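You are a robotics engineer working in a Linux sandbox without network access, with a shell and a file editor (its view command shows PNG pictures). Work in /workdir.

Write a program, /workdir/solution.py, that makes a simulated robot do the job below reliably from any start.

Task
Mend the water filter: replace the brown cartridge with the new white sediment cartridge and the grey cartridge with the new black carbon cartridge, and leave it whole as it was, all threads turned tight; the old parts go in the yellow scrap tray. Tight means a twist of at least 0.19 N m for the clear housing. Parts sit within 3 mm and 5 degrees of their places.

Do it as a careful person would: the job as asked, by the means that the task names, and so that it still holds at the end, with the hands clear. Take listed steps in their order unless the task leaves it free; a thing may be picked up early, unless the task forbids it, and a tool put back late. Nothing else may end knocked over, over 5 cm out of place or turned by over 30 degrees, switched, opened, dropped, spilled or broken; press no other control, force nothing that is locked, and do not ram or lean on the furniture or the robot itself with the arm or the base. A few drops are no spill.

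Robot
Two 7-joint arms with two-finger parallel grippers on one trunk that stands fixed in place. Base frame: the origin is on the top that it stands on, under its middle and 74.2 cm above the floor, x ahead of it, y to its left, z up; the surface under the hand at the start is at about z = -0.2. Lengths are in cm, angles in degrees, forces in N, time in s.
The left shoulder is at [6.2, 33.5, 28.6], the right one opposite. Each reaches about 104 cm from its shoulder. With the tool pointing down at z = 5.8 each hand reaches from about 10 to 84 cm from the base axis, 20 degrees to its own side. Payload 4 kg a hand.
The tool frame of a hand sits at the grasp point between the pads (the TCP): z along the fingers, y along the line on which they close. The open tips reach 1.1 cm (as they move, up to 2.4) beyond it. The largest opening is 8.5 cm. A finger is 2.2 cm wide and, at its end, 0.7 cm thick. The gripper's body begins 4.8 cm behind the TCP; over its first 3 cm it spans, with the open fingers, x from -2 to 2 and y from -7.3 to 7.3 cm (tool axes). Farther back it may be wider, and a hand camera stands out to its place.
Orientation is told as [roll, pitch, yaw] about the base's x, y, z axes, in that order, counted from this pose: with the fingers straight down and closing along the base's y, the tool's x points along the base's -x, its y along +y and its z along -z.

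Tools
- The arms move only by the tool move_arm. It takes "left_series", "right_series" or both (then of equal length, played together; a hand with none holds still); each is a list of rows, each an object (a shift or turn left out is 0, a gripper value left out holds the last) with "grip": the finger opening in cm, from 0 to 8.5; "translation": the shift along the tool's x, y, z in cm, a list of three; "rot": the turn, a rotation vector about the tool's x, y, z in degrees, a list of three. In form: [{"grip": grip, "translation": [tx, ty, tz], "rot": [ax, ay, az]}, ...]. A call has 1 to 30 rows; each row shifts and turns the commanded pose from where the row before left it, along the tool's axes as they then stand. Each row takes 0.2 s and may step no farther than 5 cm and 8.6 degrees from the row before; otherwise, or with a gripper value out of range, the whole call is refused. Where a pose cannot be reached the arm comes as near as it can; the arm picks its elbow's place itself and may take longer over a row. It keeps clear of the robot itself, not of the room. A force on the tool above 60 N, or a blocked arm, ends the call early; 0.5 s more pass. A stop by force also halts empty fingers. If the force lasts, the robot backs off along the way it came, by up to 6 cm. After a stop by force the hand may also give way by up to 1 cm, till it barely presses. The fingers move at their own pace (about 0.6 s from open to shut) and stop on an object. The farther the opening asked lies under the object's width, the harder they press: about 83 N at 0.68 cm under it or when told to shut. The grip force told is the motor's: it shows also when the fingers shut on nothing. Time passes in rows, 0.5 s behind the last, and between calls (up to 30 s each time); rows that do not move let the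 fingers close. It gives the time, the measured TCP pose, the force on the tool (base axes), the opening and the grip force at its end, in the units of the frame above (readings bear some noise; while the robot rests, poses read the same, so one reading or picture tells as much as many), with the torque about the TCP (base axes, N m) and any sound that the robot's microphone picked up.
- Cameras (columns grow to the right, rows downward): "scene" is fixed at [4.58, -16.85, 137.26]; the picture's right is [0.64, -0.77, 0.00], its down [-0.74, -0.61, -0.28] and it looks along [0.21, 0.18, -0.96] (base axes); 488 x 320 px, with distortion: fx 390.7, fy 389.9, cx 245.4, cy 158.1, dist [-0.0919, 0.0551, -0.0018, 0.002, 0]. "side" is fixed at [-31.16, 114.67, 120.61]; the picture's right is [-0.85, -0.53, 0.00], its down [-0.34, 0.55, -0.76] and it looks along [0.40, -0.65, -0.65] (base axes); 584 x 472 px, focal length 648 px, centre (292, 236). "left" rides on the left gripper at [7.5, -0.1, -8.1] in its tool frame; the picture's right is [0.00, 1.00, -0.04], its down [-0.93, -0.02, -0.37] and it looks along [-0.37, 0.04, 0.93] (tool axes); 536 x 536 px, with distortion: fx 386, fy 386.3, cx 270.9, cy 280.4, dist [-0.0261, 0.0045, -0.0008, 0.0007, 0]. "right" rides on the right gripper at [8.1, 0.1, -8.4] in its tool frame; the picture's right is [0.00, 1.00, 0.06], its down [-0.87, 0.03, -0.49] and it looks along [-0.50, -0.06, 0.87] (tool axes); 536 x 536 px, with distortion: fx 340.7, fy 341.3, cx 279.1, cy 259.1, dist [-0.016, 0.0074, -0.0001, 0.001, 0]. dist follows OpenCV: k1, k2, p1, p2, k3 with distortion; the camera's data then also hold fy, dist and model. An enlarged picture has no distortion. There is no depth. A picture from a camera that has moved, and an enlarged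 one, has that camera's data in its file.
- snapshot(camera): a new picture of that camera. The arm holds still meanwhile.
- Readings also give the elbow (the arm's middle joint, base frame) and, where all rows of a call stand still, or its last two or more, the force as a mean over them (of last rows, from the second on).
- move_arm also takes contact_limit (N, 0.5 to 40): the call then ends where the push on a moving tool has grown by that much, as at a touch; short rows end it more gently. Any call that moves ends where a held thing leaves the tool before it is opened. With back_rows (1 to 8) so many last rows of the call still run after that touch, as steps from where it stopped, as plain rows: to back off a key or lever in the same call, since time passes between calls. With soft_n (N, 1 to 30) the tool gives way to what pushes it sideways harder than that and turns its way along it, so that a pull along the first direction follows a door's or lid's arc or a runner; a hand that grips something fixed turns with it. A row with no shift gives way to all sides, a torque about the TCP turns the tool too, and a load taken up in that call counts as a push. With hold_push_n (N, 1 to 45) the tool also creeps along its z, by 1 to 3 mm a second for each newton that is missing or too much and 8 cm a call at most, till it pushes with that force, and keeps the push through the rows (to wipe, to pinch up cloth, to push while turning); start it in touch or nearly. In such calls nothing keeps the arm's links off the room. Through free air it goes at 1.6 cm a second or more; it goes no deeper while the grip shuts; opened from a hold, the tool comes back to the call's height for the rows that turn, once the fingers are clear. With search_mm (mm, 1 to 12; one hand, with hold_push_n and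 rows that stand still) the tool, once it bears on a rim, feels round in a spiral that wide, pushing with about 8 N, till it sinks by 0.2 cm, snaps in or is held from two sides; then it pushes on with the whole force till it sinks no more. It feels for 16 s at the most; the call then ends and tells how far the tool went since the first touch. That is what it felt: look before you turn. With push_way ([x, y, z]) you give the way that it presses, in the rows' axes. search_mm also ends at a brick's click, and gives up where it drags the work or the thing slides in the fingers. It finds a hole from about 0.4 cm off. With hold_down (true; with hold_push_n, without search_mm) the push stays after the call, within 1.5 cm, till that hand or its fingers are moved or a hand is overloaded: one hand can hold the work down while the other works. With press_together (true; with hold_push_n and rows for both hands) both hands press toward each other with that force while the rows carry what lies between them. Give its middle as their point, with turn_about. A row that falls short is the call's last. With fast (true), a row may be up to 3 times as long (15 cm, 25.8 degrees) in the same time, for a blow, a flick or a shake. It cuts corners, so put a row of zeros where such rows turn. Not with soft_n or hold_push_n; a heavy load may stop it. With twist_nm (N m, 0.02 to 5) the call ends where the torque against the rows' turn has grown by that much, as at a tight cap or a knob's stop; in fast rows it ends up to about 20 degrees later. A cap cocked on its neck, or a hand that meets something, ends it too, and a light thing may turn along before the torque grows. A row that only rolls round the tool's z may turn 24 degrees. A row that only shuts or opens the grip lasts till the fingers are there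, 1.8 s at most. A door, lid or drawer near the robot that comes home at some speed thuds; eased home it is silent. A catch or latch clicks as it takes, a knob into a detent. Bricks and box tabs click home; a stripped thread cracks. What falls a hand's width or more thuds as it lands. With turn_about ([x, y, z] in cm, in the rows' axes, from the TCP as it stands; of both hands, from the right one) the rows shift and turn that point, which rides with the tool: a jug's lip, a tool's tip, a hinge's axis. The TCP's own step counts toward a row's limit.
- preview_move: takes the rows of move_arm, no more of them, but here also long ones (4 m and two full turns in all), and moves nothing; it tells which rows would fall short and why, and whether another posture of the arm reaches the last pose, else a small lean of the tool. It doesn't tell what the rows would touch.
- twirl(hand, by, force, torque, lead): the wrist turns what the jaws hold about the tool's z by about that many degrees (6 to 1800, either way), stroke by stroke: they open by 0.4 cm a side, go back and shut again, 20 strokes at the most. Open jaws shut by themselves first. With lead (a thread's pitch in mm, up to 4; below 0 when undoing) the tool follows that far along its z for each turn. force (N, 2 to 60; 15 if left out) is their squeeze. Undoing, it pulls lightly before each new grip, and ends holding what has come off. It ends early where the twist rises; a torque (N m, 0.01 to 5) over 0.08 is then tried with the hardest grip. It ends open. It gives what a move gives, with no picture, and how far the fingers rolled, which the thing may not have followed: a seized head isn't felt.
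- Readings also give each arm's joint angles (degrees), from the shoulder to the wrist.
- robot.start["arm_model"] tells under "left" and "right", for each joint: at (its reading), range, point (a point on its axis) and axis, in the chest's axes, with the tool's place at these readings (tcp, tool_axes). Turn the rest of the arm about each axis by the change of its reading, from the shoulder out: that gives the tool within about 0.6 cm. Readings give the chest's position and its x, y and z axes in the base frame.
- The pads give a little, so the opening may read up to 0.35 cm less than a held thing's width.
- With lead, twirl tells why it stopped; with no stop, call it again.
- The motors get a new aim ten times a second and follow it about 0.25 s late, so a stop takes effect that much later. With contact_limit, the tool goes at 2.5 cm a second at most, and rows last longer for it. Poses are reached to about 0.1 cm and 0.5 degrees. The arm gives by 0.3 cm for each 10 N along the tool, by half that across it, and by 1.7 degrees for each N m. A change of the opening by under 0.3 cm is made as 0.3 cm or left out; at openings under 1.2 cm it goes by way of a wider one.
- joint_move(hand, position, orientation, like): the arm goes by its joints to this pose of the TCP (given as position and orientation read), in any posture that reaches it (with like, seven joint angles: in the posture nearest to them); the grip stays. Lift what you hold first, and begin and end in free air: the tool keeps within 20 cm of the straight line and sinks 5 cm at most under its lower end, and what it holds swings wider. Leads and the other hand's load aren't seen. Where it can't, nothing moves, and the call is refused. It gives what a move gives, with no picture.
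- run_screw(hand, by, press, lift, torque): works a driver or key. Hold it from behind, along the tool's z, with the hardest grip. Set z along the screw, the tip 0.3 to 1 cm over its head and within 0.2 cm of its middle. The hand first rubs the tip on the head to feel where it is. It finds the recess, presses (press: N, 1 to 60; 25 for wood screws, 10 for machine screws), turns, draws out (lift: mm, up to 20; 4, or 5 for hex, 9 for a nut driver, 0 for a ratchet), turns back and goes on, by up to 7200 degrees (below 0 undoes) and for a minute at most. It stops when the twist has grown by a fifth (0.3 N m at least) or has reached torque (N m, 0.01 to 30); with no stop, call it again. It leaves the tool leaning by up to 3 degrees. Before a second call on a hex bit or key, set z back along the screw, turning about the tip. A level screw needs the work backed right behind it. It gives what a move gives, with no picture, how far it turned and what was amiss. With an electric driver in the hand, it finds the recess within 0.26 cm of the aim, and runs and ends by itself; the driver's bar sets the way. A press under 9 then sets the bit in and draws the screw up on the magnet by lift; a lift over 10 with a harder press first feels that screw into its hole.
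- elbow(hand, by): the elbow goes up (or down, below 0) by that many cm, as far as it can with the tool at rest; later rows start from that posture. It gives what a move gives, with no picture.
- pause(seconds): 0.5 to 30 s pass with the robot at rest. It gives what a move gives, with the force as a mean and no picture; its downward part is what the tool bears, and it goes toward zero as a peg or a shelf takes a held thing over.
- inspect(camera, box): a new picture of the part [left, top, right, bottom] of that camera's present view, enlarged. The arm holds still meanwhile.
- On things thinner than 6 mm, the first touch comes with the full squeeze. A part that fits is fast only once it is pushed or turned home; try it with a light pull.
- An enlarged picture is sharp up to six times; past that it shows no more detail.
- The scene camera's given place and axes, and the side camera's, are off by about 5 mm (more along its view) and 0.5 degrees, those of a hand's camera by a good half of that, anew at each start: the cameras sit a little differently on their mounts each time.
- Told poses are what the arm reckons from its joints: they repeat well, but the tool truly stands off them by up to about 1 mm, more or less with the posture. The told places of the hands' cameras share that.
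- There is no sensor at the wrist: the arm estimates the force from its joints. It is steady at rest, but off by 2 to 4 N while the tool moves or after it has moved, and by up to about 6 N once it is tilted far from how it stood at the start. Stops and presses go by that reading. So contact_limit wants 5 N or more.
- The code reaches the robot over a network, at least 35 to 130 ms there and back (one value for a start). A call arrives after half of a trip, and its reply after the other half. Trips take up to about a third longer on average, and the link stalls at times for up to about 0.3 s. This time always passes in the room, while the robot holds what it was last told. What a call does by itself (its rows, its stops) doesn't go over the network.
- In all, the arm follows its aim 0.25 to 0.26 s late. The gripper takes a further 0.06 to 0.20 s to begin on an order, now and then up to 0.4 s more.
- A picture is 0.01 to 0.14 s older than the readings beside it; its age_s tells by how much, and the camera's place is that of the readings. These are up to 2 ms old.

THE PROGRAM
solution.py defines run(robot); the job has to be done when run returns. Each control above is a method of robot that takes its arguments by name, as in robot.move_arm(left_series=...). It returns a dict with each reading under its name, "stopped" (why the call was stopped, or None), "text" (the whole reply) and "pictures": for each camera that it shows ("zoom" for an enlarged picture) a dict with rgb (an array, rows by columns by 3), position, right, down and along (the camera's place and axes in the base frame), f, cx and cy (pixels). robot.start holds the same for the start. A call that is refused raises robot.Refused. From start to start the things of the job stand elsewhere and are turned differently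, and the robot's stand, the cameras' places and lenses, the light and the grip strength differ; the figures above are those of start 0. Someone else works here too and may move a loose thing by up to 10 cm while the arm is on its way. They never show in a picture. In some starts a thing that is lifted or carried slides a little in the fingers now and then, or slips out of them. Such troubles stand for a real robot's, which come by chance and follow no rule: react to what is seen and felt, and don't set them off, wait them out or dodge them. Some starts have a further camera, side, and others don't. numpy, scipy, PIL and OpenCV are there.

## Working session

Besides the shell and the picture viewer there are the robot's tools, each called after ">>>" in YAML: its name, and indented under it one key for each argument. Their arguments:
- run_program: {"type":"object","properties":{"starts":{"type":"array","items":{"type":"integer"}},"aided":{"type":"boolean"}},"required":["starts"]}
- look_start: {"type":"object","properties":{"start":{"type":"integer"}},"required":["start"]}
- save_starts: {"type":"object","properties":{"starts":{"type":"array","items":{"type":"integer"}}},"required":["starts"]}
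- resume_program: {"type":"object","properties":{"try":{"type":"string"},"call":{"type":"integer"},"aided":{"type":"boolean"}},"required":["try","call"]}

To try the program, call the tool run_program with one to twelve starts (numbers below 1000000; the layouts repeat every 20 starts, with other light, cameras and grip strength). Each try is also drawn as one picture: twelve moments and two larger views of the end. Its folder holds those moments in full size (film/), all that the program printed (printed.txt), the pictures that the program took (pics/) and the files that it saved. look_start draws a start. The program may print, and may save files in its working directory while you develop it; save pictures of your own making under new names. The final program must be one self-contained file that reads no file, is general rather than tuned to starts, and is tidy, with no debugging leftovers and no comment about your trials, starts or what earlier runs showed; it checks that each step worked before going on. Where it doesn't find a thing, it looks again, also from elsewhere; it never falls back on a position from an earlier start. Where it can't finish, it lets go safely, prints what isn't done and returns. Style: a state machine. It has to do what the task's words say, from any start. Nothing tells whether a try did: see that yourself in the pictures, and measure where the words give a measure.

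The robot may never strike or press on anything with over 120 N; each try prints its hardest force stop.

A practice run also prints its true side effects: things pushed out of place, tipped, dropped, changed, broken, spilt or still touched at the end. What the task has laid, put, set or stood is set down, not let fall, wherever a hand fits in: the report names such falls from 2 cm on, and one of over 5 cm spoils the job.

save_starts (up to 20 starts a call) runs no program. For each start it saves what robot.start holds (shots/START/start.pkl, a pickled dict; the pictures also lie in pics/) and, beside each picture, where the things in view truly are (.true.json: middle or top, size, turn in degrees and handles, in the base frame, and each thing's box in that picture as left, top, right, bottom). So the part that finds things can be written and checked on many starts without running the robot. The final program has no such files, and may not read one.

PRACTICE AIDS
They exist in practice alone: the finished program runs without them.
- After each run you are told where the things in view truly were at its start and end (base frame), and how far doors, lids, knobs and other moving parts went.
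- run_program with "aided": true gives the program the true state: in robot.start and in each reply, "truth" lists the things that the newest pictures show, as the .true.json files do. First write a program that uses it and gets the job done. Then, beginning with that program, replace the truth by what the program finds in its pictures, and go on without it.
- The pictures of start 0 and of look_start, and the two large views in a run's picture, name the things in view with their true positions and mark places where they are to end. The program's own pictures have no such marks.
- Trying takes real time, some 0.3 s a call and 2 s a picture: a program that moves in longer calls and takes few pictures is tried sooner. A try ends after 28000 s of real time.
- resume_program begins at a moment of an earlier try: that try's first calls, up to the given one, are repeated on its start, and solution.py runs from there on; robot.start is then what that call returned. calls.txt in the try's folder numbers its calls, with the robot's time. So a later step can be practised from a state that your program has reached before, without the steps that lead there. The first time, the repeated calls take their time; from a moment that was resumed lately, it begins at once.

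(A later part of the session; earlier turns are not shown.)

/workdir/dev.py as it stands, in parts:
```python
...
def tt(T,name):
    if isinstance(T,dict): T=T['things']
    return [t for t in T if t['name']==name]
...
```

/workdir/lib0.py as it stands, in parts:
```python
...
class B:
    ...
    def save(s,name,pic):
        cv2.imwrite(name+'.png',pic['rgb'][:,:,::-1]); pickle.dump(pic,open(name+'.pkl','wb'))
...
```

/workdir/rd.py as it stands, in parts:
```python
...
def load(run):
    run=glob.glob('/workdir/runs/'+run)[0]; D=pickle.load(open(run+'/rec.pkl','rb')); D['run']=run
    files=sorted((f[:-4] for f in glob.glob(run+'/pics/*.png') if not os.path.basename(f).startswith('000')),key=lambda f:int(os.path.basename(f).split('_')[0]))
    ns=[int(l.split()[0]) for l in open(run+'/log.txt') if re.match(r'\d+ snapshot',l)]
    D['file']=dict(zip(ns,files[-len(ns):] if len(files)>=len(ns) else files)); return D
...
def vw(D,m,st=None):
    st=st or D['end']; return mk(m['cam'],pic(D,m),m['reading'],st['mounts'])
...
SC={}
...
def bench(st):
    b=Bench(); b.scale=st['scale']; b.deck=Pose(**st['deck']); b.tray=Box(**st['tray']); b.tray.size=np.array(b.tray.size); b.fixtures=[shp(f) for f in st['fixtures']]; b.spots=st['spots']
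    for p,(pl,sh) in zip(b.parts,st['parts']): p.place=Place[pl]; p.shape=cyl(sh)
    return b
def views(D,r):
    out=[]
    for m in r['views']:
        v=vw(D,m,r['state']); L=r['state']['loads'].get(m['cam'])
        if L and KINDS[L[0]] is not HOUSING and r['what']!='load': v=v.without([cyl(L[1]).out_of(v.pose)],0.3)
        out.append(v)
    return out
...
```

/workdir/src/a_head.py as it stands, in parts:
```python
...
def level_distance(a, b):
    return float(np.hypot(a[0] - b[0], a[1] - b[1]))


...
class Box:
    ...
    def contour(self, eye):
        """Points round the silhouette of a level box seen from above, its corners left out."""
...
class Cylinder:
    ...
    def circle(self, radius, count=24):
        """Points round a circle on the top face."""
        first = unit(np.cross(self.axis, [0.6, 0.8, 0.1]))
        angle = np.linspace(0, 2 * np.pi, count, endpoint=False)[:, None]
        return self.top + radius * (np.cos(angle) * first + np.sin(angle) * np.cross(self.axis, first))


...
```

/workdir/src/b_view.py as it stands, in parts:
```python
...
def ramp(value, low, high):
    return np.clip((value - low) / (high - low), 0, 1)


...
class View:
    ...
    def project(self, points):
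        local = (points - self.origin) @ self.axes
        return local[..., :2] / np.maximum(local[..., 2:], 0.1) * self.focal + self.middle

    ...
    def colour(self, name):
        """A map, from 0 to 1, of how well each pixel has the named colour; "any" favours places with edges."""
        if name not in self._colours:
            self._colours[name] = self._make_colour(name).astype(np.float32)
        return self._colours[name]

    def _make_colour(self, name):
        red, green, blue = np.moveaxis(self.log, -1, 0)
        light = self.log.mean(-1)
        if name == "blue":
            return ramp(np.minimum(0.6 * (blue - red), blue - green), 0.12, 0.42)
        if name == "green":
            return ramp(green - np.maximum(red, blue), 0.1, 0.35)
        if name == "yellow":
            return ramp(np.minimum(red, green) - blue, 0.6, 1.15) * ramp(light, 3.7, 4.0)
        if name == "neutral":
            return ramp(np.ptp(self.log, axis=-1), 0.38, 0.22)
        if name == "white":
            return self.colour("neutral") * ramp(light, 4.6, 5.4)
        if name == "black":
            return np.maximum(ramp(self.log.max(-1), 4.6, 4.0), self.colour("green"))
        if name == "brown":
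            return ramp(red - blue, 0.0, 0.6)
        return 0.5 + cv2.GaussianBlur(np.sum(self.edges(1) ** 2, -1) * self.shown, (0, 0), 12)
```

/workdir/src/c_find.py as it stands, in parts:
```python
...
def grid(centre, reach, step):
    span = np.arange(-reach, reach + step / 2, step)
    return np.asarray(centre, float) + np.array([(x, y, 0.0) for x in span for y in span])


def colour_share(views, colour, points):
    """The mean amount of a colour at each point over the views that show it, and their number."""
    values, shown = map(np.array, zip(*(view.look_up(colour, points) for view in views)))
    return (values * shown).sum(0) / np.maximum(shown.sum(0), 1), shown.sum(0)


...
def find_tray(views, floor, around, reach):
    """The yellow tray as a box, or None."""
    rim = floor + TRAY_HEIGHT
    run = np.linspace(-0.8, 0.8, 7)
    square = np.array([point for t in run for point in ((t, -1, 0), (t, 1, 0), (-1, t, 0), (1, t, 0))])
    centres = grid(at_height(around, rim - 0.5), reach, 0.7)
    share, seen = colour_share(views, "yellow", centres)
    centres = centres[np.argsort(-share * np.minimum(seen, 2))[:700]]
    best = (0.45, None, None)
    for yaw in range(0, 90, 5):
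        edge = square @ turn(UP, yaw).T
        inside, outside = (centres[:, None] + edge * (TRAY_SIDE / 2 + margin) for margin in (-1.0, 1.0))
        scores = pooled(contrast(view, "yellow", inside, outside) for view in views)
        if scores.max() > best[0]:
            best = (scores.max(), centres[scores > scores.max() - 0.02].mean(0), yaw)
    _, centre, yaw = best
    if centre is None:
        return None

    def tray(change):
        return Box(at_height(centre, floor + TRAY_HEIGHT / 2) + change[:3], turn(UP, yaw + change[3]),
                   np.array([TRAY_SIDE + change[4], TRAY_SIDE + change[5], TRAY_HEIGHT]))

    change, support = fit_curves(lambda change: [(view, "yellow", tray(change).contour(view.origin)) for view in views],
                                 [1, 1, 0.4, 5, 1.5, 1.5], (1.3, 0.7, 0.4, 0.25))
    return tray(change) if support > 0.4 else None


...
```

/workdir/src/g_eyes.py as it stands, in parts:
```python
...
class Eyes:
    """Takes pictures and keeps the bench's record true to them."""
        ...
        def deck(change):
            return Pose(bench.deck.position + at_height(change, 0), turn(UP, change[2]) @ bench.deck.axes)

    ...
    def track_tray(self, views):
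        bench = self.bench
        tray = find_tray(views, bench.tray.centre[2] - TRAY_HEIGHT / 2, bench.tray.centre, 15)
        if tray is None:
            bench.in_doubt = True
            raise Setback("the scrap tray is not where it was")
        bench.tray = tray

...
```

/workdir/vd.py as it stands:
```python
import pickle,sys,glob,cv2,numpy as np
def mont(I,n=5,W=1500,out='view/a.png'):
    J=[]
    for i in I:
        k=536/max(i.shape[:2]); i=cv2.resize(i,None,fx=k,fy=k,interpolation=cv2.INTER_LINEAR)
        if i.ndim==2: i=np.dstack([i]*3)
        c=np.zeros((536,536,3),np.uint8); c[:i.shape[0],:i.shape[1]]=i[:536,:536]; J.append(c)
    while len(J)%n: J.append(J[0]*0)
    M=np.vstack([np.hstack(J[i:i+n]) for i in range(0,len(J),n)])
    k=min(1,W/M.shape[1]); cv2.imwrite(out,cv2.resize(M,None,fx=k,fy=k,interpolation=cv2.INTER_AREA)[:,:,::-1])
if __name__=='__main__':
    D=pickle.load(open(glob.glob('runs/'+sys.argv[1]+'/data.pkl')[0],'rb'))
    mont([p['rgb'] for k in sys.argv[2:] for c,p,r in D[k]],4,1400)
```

```bash
cd /workdir; ls runs/017_start213; cat runs/017_start213/printed.txt | tail; tail -n 8 runs/017_start213/log.txt | cut -c1-250; tail -n 3 runs/017_start213/calls.txt | cut -c1-250; for s in 201 207 214; do echo $s; grep "SEE tray" runs/017_start$s/log.txt | cut -c1-200; done; free -m
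```

```text
calls.txt
film
film.png
log.txt
pics
printed.txt
solution.py
  SEE search black carbon cartridge 0.66 (array([31.27, 20.72,  4.95]), array([0., 0., 1.])) TRUE (array([31.2, 20.8,  5.1]), 0) cpu 6
44 t120 move_ r 1  [26.78, 2.95, 23.58] [-0.1, -39.9, -19.8] F [0.4, 2.0, 0.8] Tz -0.05 w 8.51 g 0 j3 -3 j7 52  ['head pan, tilt: [-6.1, 61.7]']
45 t123 joint r 0  [31.25, 20.74, 23.56] [-0.2, -0.1, -39.9] F [-0.6, -0.1, -1.1] Tz 0.14 w 8.51 g 0 j3 -1 j7 75  ['head pan, tilt: [-6.1, 61.7]']
46 snapshot right
47 t126 joint r 0  [24.92, 18.43, 23.58] [0.1, -20.1, 20.3] F [0.7, 0.6, 0.3] Tz 0.08 w 8.51 g 0 j3 2 j7 112  ['head pan, tilt: [-6.1, 61.7]']
48 snapshot right
49 t134 joint r 0  [31.23, 20.73, 23.47] [0.1, 0.1, -159.8] F [0.3, 1.3, 0.0] Tz 0.06 w 8.51 g 0 j3 0 j7 -45  ['head pan, tilt: [-6.1, 61.7]']
50 snapshot right
48 125.7 s snapshot
49 134.5 s joint_move
50 134.6 s snapshot
201
  SEE tray 0.99 moved [ 0.07  0.11 -0.09] ERR (array([ 0.03,  0.12, -0.04]), array([ 0.  , -0.33, -0.38]))
  SEE tray 0.89 moved [0. 0. 0.] ERR (array([ 0.03,  0.12, -0.04]), array([ 0.  , -0.33, -0.38]))
  SEE tray 0.93 moved [-0.1   0.02  0.26] ERR (array([-0.07,  0.14,  0.22]), array([ 0.  , -0.57, -0.7 ]))
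  SEE tray 0.93 moved [0. 0. 0.] ERR (array([-0.07,  0.14,  0.22]), array([ 0.  , -0.57, -0.7 ]))
  SEE tray 0.96 moved [ 0.07 -0.01  0.01] ERR (array([-0.  ,  0.13,  0.23]), array([ 0.  , -0.66, -0.77]))
  SEE tray 0.96 moved [0. 0. 0.] ERR (array([-0.  ,  0.13,  0.23]), array([ 0.  , -0.66, -0.77]))
  SEE tray 0.96 moved [ 0.05  0.   -0.  ] ERR (array([0.05, 0.14, 0.23]), array([ 0.  , -0.65, -0.76]))
  SEE tray 0.96 moved [0. 0. 0.] ERR (array([0.05, 0.14, 0.23]), array([ 0.  , -0.65, -0.76]))
  SEE tray 0.96 moved [-0.01 -0.01 -0.01] ERR (array([0.05, 0.13, 0.22]), array([ 0.  , -0.66, -0.76]))
  SEE tray 0.96 moved [0. 0. 0.] ERR (array([0.05, 0.13, 0.22]), array([ 0.  , -0.66, -0.76]))
  SEE tray 0.83 moved [-0.19 -0.25 -0.23] ERR (array([-0.14, -0.12, -0.01]), array([ 0.  , -1.04, -0.51]))
  SEE tray 0.8 moved [1.05 0.23 0.29] ERR (array([0.91, 0.11, 0.29]), array([ 0.  , -1.06, -2.24]))
  SEE tray 0.61 moved [-0.14  0.11 -0.16] ERR (array([0.77, 0.02, 0.12]), array([ 0.  , -0.67, -2.12]))
207
  SEE tray 0.97 moved [ 0.18  0.11 -0.  ] ERR (array([-0.01,  0.05,  0.49]), array([ 0.1 , -0.57, -0.37]))
  SEE tray 0.77 moved [0. 0. 0.] ERR (array([-0.01,  0.05,  0.49]), array([ 0.1 , -0.57, -0.37]))
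  SEE tray 0.83 moved [-0.09 -0.11 -0.23] ERR (array([-0.1 , -0.06,  0.26]), array([ 0.1 , -0.44, -0.6 ]))
  SEE tray 0.83 moved [0. 0. 0.] ERR (array([-0.1 , -0.06,  0.26]), array([ 0.1 , -0.44, -0.6 ]))
  SEE tray 0.87 moved [ 0.02 -0.03  0.05] ERR (array([-0.08, -0.1 ,  0.31]), array([ 0.1 , -0.4 , -0.57]))
  SEE tray 0.87 moved [0. 0. 0.] ERR (array([-0.08, -0.1 ,  0.31]), array([ 0.1 , -0.4 , -0.57]))
  SEE tray 0.9 moved [ 0.02  0.03 -0.16] ERR (array([-0.06, -0.06,  0.15]), array([ 0.1 , -0.62, -0.45]))
  SEE tray 0.87 moved [-0.04 -0.02  0.15] ERR (array([-0.1 , -0.09,  0.3 ]), array([ 0.1 , -0.46, -0.58]))
  SEE tray 0.79 moved [0. 0. 0.] ERR (array([-0.2 , -0.19,  0.3 ]), array([ 0.1 , -0.46, -0.58]))
  SEE tray 0.86 moved [0. 0. 0.] ERR (array([-0.2 , -0.19,  0.3 ]), array([ 0.1 , -0.46, -0.58]))
  SEE tray 0.84 moved [ 0.09  0.16 -0.2 ] ERR (array([-0.11, -0.03,  0.09]), array([ 0.1 , -0.45, -0.53]))
  SEE tray 0.84 moved [0. 0. 0.] ERR (array([-0.11, -0.03,  0.09]), array([ 0.1 , -0.45, -0.53]))
  SEE tray 0.82 moved [-0.05 -0.1   0.04] ERR (array([-0.17, -0.12,  0.13]), array([ 0.1 , -0.36, -0.56]))
  SEE tray 0.79 moved [0.05 0.12 0.01] ERR (array([-0.12, -0.  ,  0.14]), array([ 0.1 , -0.48, -0.49]))
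214
  SEE tray 0.69 moved [0. 0. 0.] ERR (array([-0.16,  0.04, -0.38]), array([ 0.1 , -0.45, -0.2 ]))
  SEE tray 0.89 moved [0.02 0.01 0.39] ERR (array([-0.14,  0.06,  0.01]), array([ 0.1 , -0.53, -0.46]))
  SEE tray 0.89 moved [0. 0. 0.] ERR (array([-0.14,  0.06,  0.01]), array([ 0.1 , -0.53, -0.46]))
  SEE tray 0.91 moved [ 0.01 -0.   -0.  ] ERR (array([-0.14,  0.05,  0.01]), array([ 0.1 , -0.52, -0.45]))
  SEE tray 0.91 moved [0. 0. 0.] ERR (array([-0.14,  0.05,  0.01]), array([ 0.1 , -0.52, -0.45]))
  SEE tray 0.8 moved [-0.07  0.03 -0.17] ERR (array([-0.21,  0.08, -0.16]), array([ 0.1 , -0.5 , -0.33]))
  SEE tray 1.02 moved [ 0.05 -0.05 -0.02] ERR (array([-0.16,  0.03, -0.19]), array([ 0.1 , -0.58, -0.56]))
  SEE tray 0.96 moved [ 0.02  0.12 -0.25] ERR (array([-0.13,  0.15, -0.44]), array([ 0.1 , -0.43, -0.27]))
  SEE tray 0.76 moved [ 0.03 -0.15  0.21] ERR (array([-0.11,  0.  , -0.23]), array([ 0.1 , -0.56, -0.46]))
               total        used        free      shared  buff/cache   available
Mem:            3983         344        3663          13         198        3639
Swap:              0           0           0
```

View /workdir/runs/017_start201/film.png

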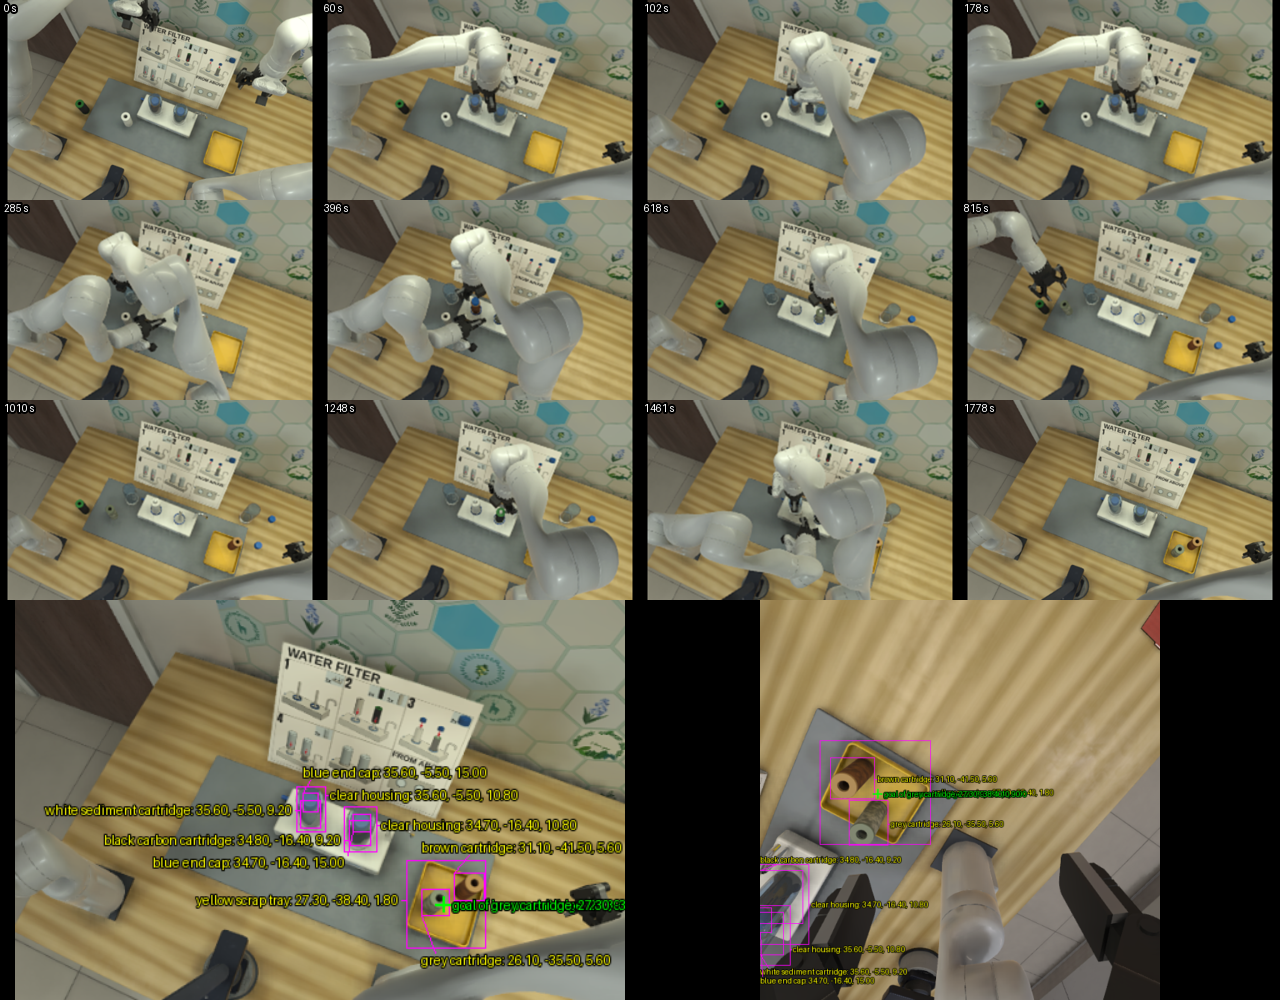

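```bash
cd /workdir && dmesg 2>/dev/null | tail -5; cat /sys/fs/cgroup/memory.events 2>/dev/null; cat rd.py t10.py
```

```text
from dev import *
import json,os,re
from PIL import Image
def load(run):
    run=glob.glob('/workdir/runs/'+run)[0]; D=pickle.load(open(run+'/rec.pkl','rb')); D['run']=run
    files=sorted((f[:-4] for f in glob.glob(run+'/pics/*.png') if not os.path.basename(f).startswith('000')),key=lambda f:int(os.path.basename(f).split('_')[0]))
    ns=[int(l.split()[0]) for l in open(run+'/log.txt') if re.match(r'\d+ snapshot',l)]
    D['file']=dict(zip(ns,files[-len(ns):] if len(files)>=len(ns) else files)); return D
def pic(D,m):
    b=D['file'][m['n']]; assert b.endswith(m['cam']),(b,m['cam']); p=json.load(open(b+'.json')); p['rgb']=np.array(Image.open(b+'.png').convert('RGB')); return p
def vw(D,m,st=None):
    st=st or D['end']; return mk(m['cam'],pic(D,m),m['reading'],st['mounts'])
KINDS=[HOUSING,CAP,BROWN,WHITE,HOUSING,CAP,GREY,BLACK]
def tshape(m,kind,near,s):
    c=tt(m['truth'],kind.name)
    if not c: return None
    t=min(c,key=lambda t:np.linalg.norm(np.array(t['centre'])-near))
    sh=Cylinder(np.array(t['centre'],float),UP if t['tilt']<45 else -UP if t['tilt']>135 else heading(t['yaw']+90),kind.radius*s,kind.height*s); sh.tilt=t['tilt']; return sh
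def cyl(d): return None if d is None else Cylinder(d['centre'],d['axis'],d['radius'],d['height'])
import dev
SC={}
_fit,_ref=dev.fit_curves,dev.refine
def _f(*a):
    r=_fit(*a); SC['sup']=round(r[1],2); return r
def _r(*a):
    r=_ref(*a); SC['score']=round(r[0],2); SC.setdefault('all',[]).append(r); return r
dev.fit_curves,dev.refine=_f,_r
def shp(d): return Box(**d) if 'size' in d else cyl(d)
def bench(st):
    b=Bench(); b.scale=st['scale']; b.deck=Pose(**st['deck']); b.tray=Box(**st['tray']); b.tray.size=np.array(b.tray.size); b.fixtures=[shp(f) for f in st['fixtures']]; b.spots=st['spots']
    for p,(pl,sh) in zip(b.parts,st['parts']): p.place=Place[pl]; p.shape=cyl(sh)
    return b
def views(D,r):
    out=[]
    for m in r['views']:
        v=vw(D,m,r['state']); L=r['state']['loads'].get(m['cam'])
        if L and KINDS[L[0]] is not HOUSING and r['what']!='load': v=v.without([cyl(L[1]).out_of(v.pose)],0.3)
        out.append(v)
    return out
class FakeRobot:
    Refused=KeyError
    def __init__(s,start): s.start=start
def job(D,st=None,m=None):
    st=st or D['end']; m=m or D['views'][-1]; n=int(D['run'].split('start')[1])
    start=D.get('start') or pickle.load(open(f'/workdir/shots/{n%20}/start.pkl','rb')); J=Job(FakeRobot({**start,**m['reading']}))
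    b=bench(st); J.bench.__dict__.update(b.__dict__)
    for a in J.arms:
        if a.side in st['loads']: i,l=st['loads'][a.side]; a.part,a.load=J.bench.parts[i],cyl(l)
    return J
from rd import *
for run in sys.argv[2:]:
  D=load(run); print(run)
  for i,r in enumerate(D['rec']):
    if r['what'] not in sys.argv[1] or not r['views']: continue
    b=bench(r['state']); E=Eyes(None,b,None); V=views(D,r); t=time.time(); m=r['views'][-1]; out=None; SC['all']=[]
    try:
        if r['what']=='filter':
            E.track_filter(V); nb=bench(D['rec'][i+1]['state'] if i+1<len(D['rec']) else D['end']); out=np.ravel([(b.socket(s)-nb.socket(s))[:2] for s in b.seats])
        if r['what']=='tray':
            E.track_tray(V); T=tt(m['truth'],'yellow scrap tray')[0]; out=b.tray.centre-T['centre'],b.tray.size,T['size']
        if r['what'] in('search','lost'):
            p=b.parts[r['part']]; a=r.get('around',b.deck.position if r['what']=='search' else p.shape.centre)
            sc,sh=E.likeliest(p,V,a,r.get('reach',50 if r['what']=='search' else 22)); tr=[x for x in (tshape(m,p.kind,sh.centre,b.scale) for m in r['views']) if x][-1]
            out=p.kind.name,round(sc,2),sh.centre-tr.centre,sh.axis,tr.tilt,'false',max([round(x[0],2) for x in SC['all'] if np.linalg.norm(x[1].centre-tr.centre)>1]+[0])
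    except Setback as e: out=e
    print(i,r['what'],m['n'],SC.get('sup'),out,'%.1fs'%(time.time()-t))
```

```bash
cd /workdir && cat dev.py; cat > t12.py <<'E'
from rd import *
ims=[]
for run in ['017_start201','017_start207','017_start214']:
  D=load(run); k=0
  for i,r in enumerate(D['rec']):
    if r['what']!='tray': continue
    b=bench(r['state']); E=Eyes(None,b,None); V=views(D,r)
    try: E.track_tray(V)
    except Setback as e:
        print(run,i,len(V))
        if k==0:
            for v in V[:2]:
                I=np.clip(v.rgb,0,255).astype(np.uint8).copy(); I[v.shown==0]//=2
                for p in v.project(b.tray.contour(v.origin)): cv2.circle(I,tuple(np.clip(p,-99,999).astype(int).tolist()),2,(255,0,255),-1)
                ims+=[I,np.dstack([(v.colour('yellow')*255).astype(np.uint8)]*3)]
        k+=1
rows=[np.hstack([cv2.resize(i,(300,300)) for i in ims[j:j+4]]) for j in range(0,len(ims),4)]
Image.fromarray(np.vstack(rows)).save('view/a.png')
E
python3 t12.py
```

```text
import glob,pickle,time,sys
import numpy as np
np.set_printoptions(precision=2,suppress=True,linewidth=200)
for f in sorted(glob.glob('/workdir/src/[a-y]_*.py')): exec(compile(open(f).read(),f,'exec'))
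from vd import mont
def tt(T,name):
    if isinstance(T,dict): T=T['things']
    return [t for t in T if t['name']==name]
def mk(c,p,r,mounts):
    v=View(p,mounts.get(c))
    if c in('left','right'):
        R=Rotation.from_euler('xyz',r[c+'_orientation'],degrees=True).as_matrix()@FINGERS_DOWN
        v.pose=Pose(np.array(r[c+'_position']),R); v.hide_fingers(v.pose,r[c+'_width'])
    return v
def img(v): return np.clip((v.rgb-8)*(0.6+0.4*v.shown[...,None])+np.array([40,0,0])*(1-v.shown[...,None]),0,255).astype(np.uint8)
def crop(v,curves,pad=25,size=400,base=None):
    P=[v.project(c) for c in curves]; A=np.concatenate(P); c=(A.min(0)+A.max(0))/2; h=np.ptp(A,axis=0).max()/2+pad; k=size/2/h
    M=np.array([[k,0,size/2-k*c[0]],[0,k,size/2-k*c[1]]]); I=cv2.warpAffine(img(v) if base is None else base,M,(size,size),flags=cv2.INTER_CUBIC)
    for p,col in zip(P,[(255,0,0),(0,255,0),(255,255,0),(255,0,255)]*3):
        for q in p: cv2.circle(I,tuple(np.round(M@[*q,1]).astype(int).tolist()),1,col,-1)
    return I
def why(J,arm,poses,opening,obst,rises=(0,),top=3):
    for r in rises:
        q=arm.solve(poses.raised(r)); B=arm.balls(q,opening)
        G=np.array([(s.distance(B.centres)-B.radii) for s in obst]); m=G.min((0,2))-10*~arm.reaches(q)
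        for i in np.argsort(-m)[:top]:
            o,k=np.unravel_index(np.argmin(G[:,i]),G[:,i].shape)
            print('   ',arm.side,'rise',r,q[i].round(),arm.reaches(q[i]),'gap %.2f'%G[o,i,k],type(obst[o]).__name__,getattr(obst[o],'centre',''),'ball',k)
017_start201 32 2
017_start201 41 2
017_start201 50 2
017_start201 59 2
017_start201 68 2
017_start207 35 2
017_start207 44 2
017_start207 53 2
017_start207 90 3
017_start207 92 3
017_start207 95 3
017_start214 21 2
017_start214 30 2
017_start214 39 2
```

View /workdir/view/a.png

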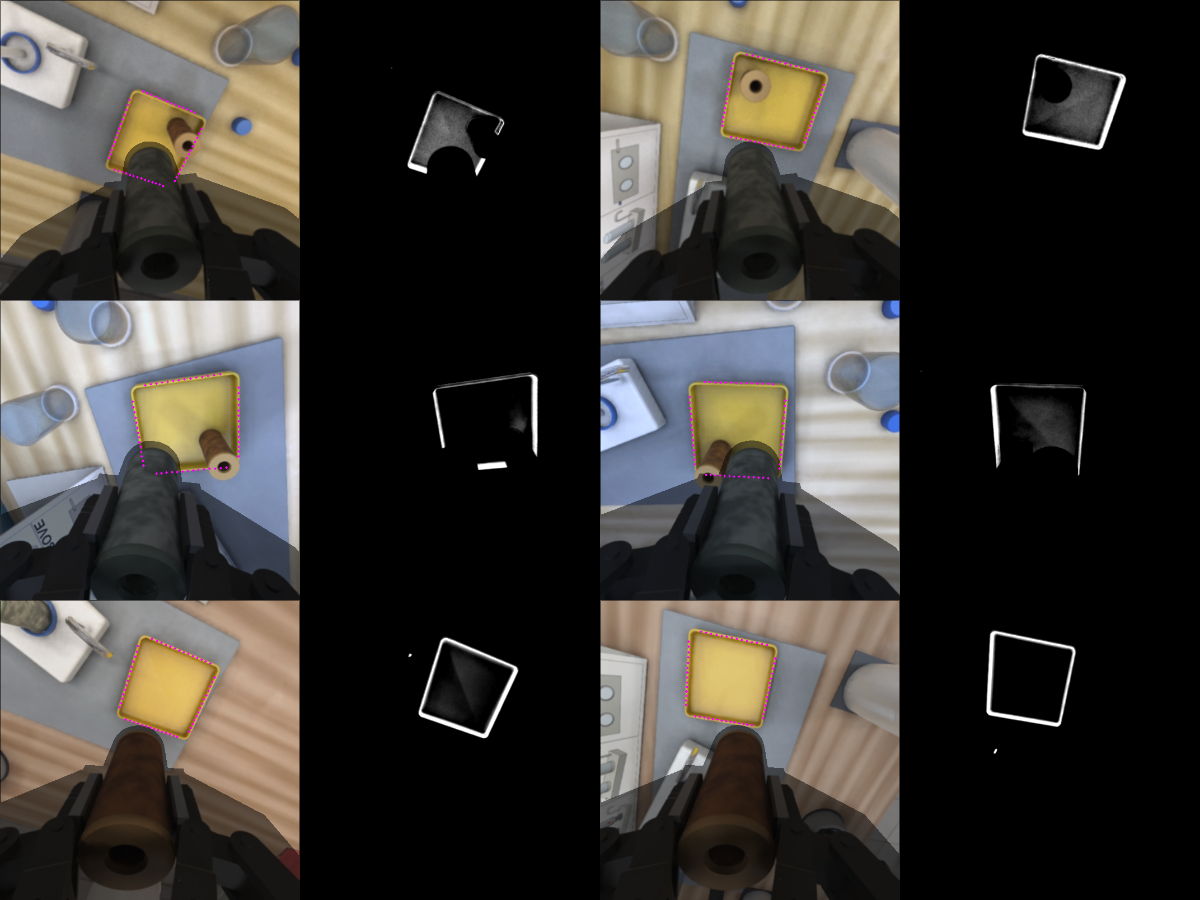

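```bash
cd /workdir && python3 - <<'E'
import re
p='src/b_view.py'; s=open(p).read()
s=s.replace("return ramp(np.minimum(red, green) - blue, 0.6, 1.15) * ramp(light, 3.7, 4.0)","return ramp(np.minimum(red, green) - blue, 0.2, 1.15) * ramp(light, 3.7, 4.0)")
open(p,'w').write(s)
p='src/c_find.py'; s=open(p).read()
s=s.replace('''    share, seen = colour_share(views, "yellow", centres)
    centres = centres[np.argsort(-share * np.minimum(seen, 2))[:700]]
    best = (0.45, None, None)''','''    share, seen = colour_share(views, "yellow", centres[:, None] + grid(np.zeros(3), 6, 3))
    centres = centres[np.argsort(-np.sum(share ** 2 * (seen > 0), 1))[:1000]]
    best = (0.35, None, None)''')
s=s.replace("for margin in (-1.0, 1.0))","for margin in (-0.8, 1.0))")
s=s.replace("    _, centre, yaw = best\n","    _, centre, yaw = best; globals()['TS']=_\n")
open(p,'w').write(s)
E
cat > t12.py <<'E'
from rd import *
for run in sorted(glob.glob('runs/01[4-7]*/rec.pkl')):
  try: D=load(run.split('/')[1])
  except Exception as e: print(run,e); continue
  out=[]
  def chk(t,V):
    T=[x for v in V for x in tt(v['truth'],'yellow scrap tray')]
    if t is None: out.append('MISS %.2f'%dev.TS); return
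    T=T[-1]; out.append('%.2f/%.2f/%.1f'%(dev.TS,SC['sup'],level_distance(t.centre,T['centre'])))
  try: b=bench(D['end'])
  except Exception: continue
  M=D['views'][:8]; t0=time.time(); chk(find_tray([vw(D,m) for m in M],b.board,b.deck.position,50),M); t0=time.time()-t0
  for i,r in enumerate(D['rec']):
    if r['what']!='tray' or len(out)>8 and i<85: continue
    chk(find_tray(views(D,r),b.board,b.tray.centre,15),r['views'])
  print(run[5:17],'%.0fs'%t0,*out)
E
python3 t12.py
```

```text
014_start0/r 2s 0.94/0.88/0.1 0.80/1.00/0.2 0.79/0.93/0.1
014_start7/r 1s 0.90/0.86/0.2Traceback (most recent call last):
  File "/workdir/t12.py", line 12, in <module>
    M=D['views'][:8]; t0=time.time(); chk(find_tray([vw(D,m) for m in M],b.board,b.deck.position,50),M); t0=time.time()-t0
      ~~~~~~~~~~^^^^
TypeError: 'NoneType' object is not subscriptable
```

```bash
cd /workdir && sed -i 's/01\[4-7\]/01[67]/' t12.py && python3 t12.py
```

```text
016_start200 2s 0.94/0.92/0.0
016_start201 1s 0.85/0.85/0.1
016_start202 1s 0.79/0.95/0.1
016_start206 1s 0.94/0.94/0.2
016_start209 1s 0.92/0.93/0.1Traceback (most recent call last):
  File "/workdir/t12.py", line 12, in <module>
    M=D['views'][:8]; t0=time.time(); chk(find_tray([vw(D,m) for m in M],b.board,b.deck.position,50),M); t0=time.time()-t0
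                                      ~~~^^^^^^^^^^^^^^^^^^^^^^^^^^^^^^^^^^^^^^^^^^^^^^^^^^^^^^^^^^^^^^
  File "/workdir/t12.py", line 9, in chk
    T=T[-1]; out.append('%.2f/%.2f/%.1f'%(dev.TS,SC['sup'],level_distance(t.centre,T['centre'])))
      ~^^^^
IndexError: list index out of range
```

```bash
cd /workdir && sed -i "s/T=\[x for v in V for x/T=[x for v in D['views']+V for x/" t12.py && sed -i "s/    T=T\[-1\]; out/    T=(T or [dict(centre=b.tray.centre)])[-1]; out/" t12.py && python3 t12.py
```

```text
016_start200 1s 0.94/0.92/0.0
016_start201 1s 0.85/0.85/0.1
016_start202 1s 0.79/0.95/0.1
016_start206 1s 0.94/0.94/0.2
016_start209 1s 0.92/0.93/0.1
016_start210 1s 0.39/0.78/0.7
016_start211 1s 0.89/0.78/0.0
016_start213 1s 0.83/0.93/0.1
017_start200 1s 0.94/0.92/0.1 0.84/0.86/0.0 0.84/0.90/0.0 0.81/0.85/0.1
017_start201 1s 0.87/0.89/0.1 0.79/0.98/0.2 0.71/0.88/0.3 0.80/0.93/0.1 0.61/0.87/0.1 0.82/0.95/0.2 0.53/0.88/0.1 0.80/0.93/0.2 0.57/0.90/0.8 0.67/0.82/0.1
017_start202 1s 0.80/0.93/0.1 0.73/0.86/0.1 0.63/0.94/0.1 0.56/0.62/0.6
017_start206 1s 0.94/0.93/0.2 0.84/1.00/0.1 0.80/0.89/0.2 0.78/0.79/0.1
017_start207 1s 0.88/0.91/0.2 0.83/1.01/0.0 0.73/0.90/0.1 0.83/0.80/0.1 0.80/0.87/0.1 0.84/0.83/0.1 0.68/0.91/0.1 0.76/0.85/0.2 0.72/0.86/0.1 0.71/0.85/0.2 0.71/0.73/0.2 0.80/0.70/0.1 0.71/0.75/0.2 0.79/0.79/0.2 0.80/0.78/0.1
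017_start209 1s 0.93/0.90/0.1 0.72/1.00/0.1 0.64/0.91/0.2 0.67/0.83/0.1
017_start210 1s 0.39/0.76/1.4 0.80/1.00/0.1 0.80/0.93/0.0 0.83/0.89/0.1
017_start211 1s 0.89/0.82/0.0 0.80/1.00/0.1 0.79/0.89/0.1 0.72/0.77/0.0
017_start214 1s 0.88/0.84/0.1 0.84/1.01/0.2 0.91/0.85/0.2 0.82/1.00/0.3 0.91/0.84/0.2 0.84/1.01/0.2 0.91/0.83/0.3 0.71/1.00/0.3 0.82/0.98/0.2 0.71/0.82/0.1
```

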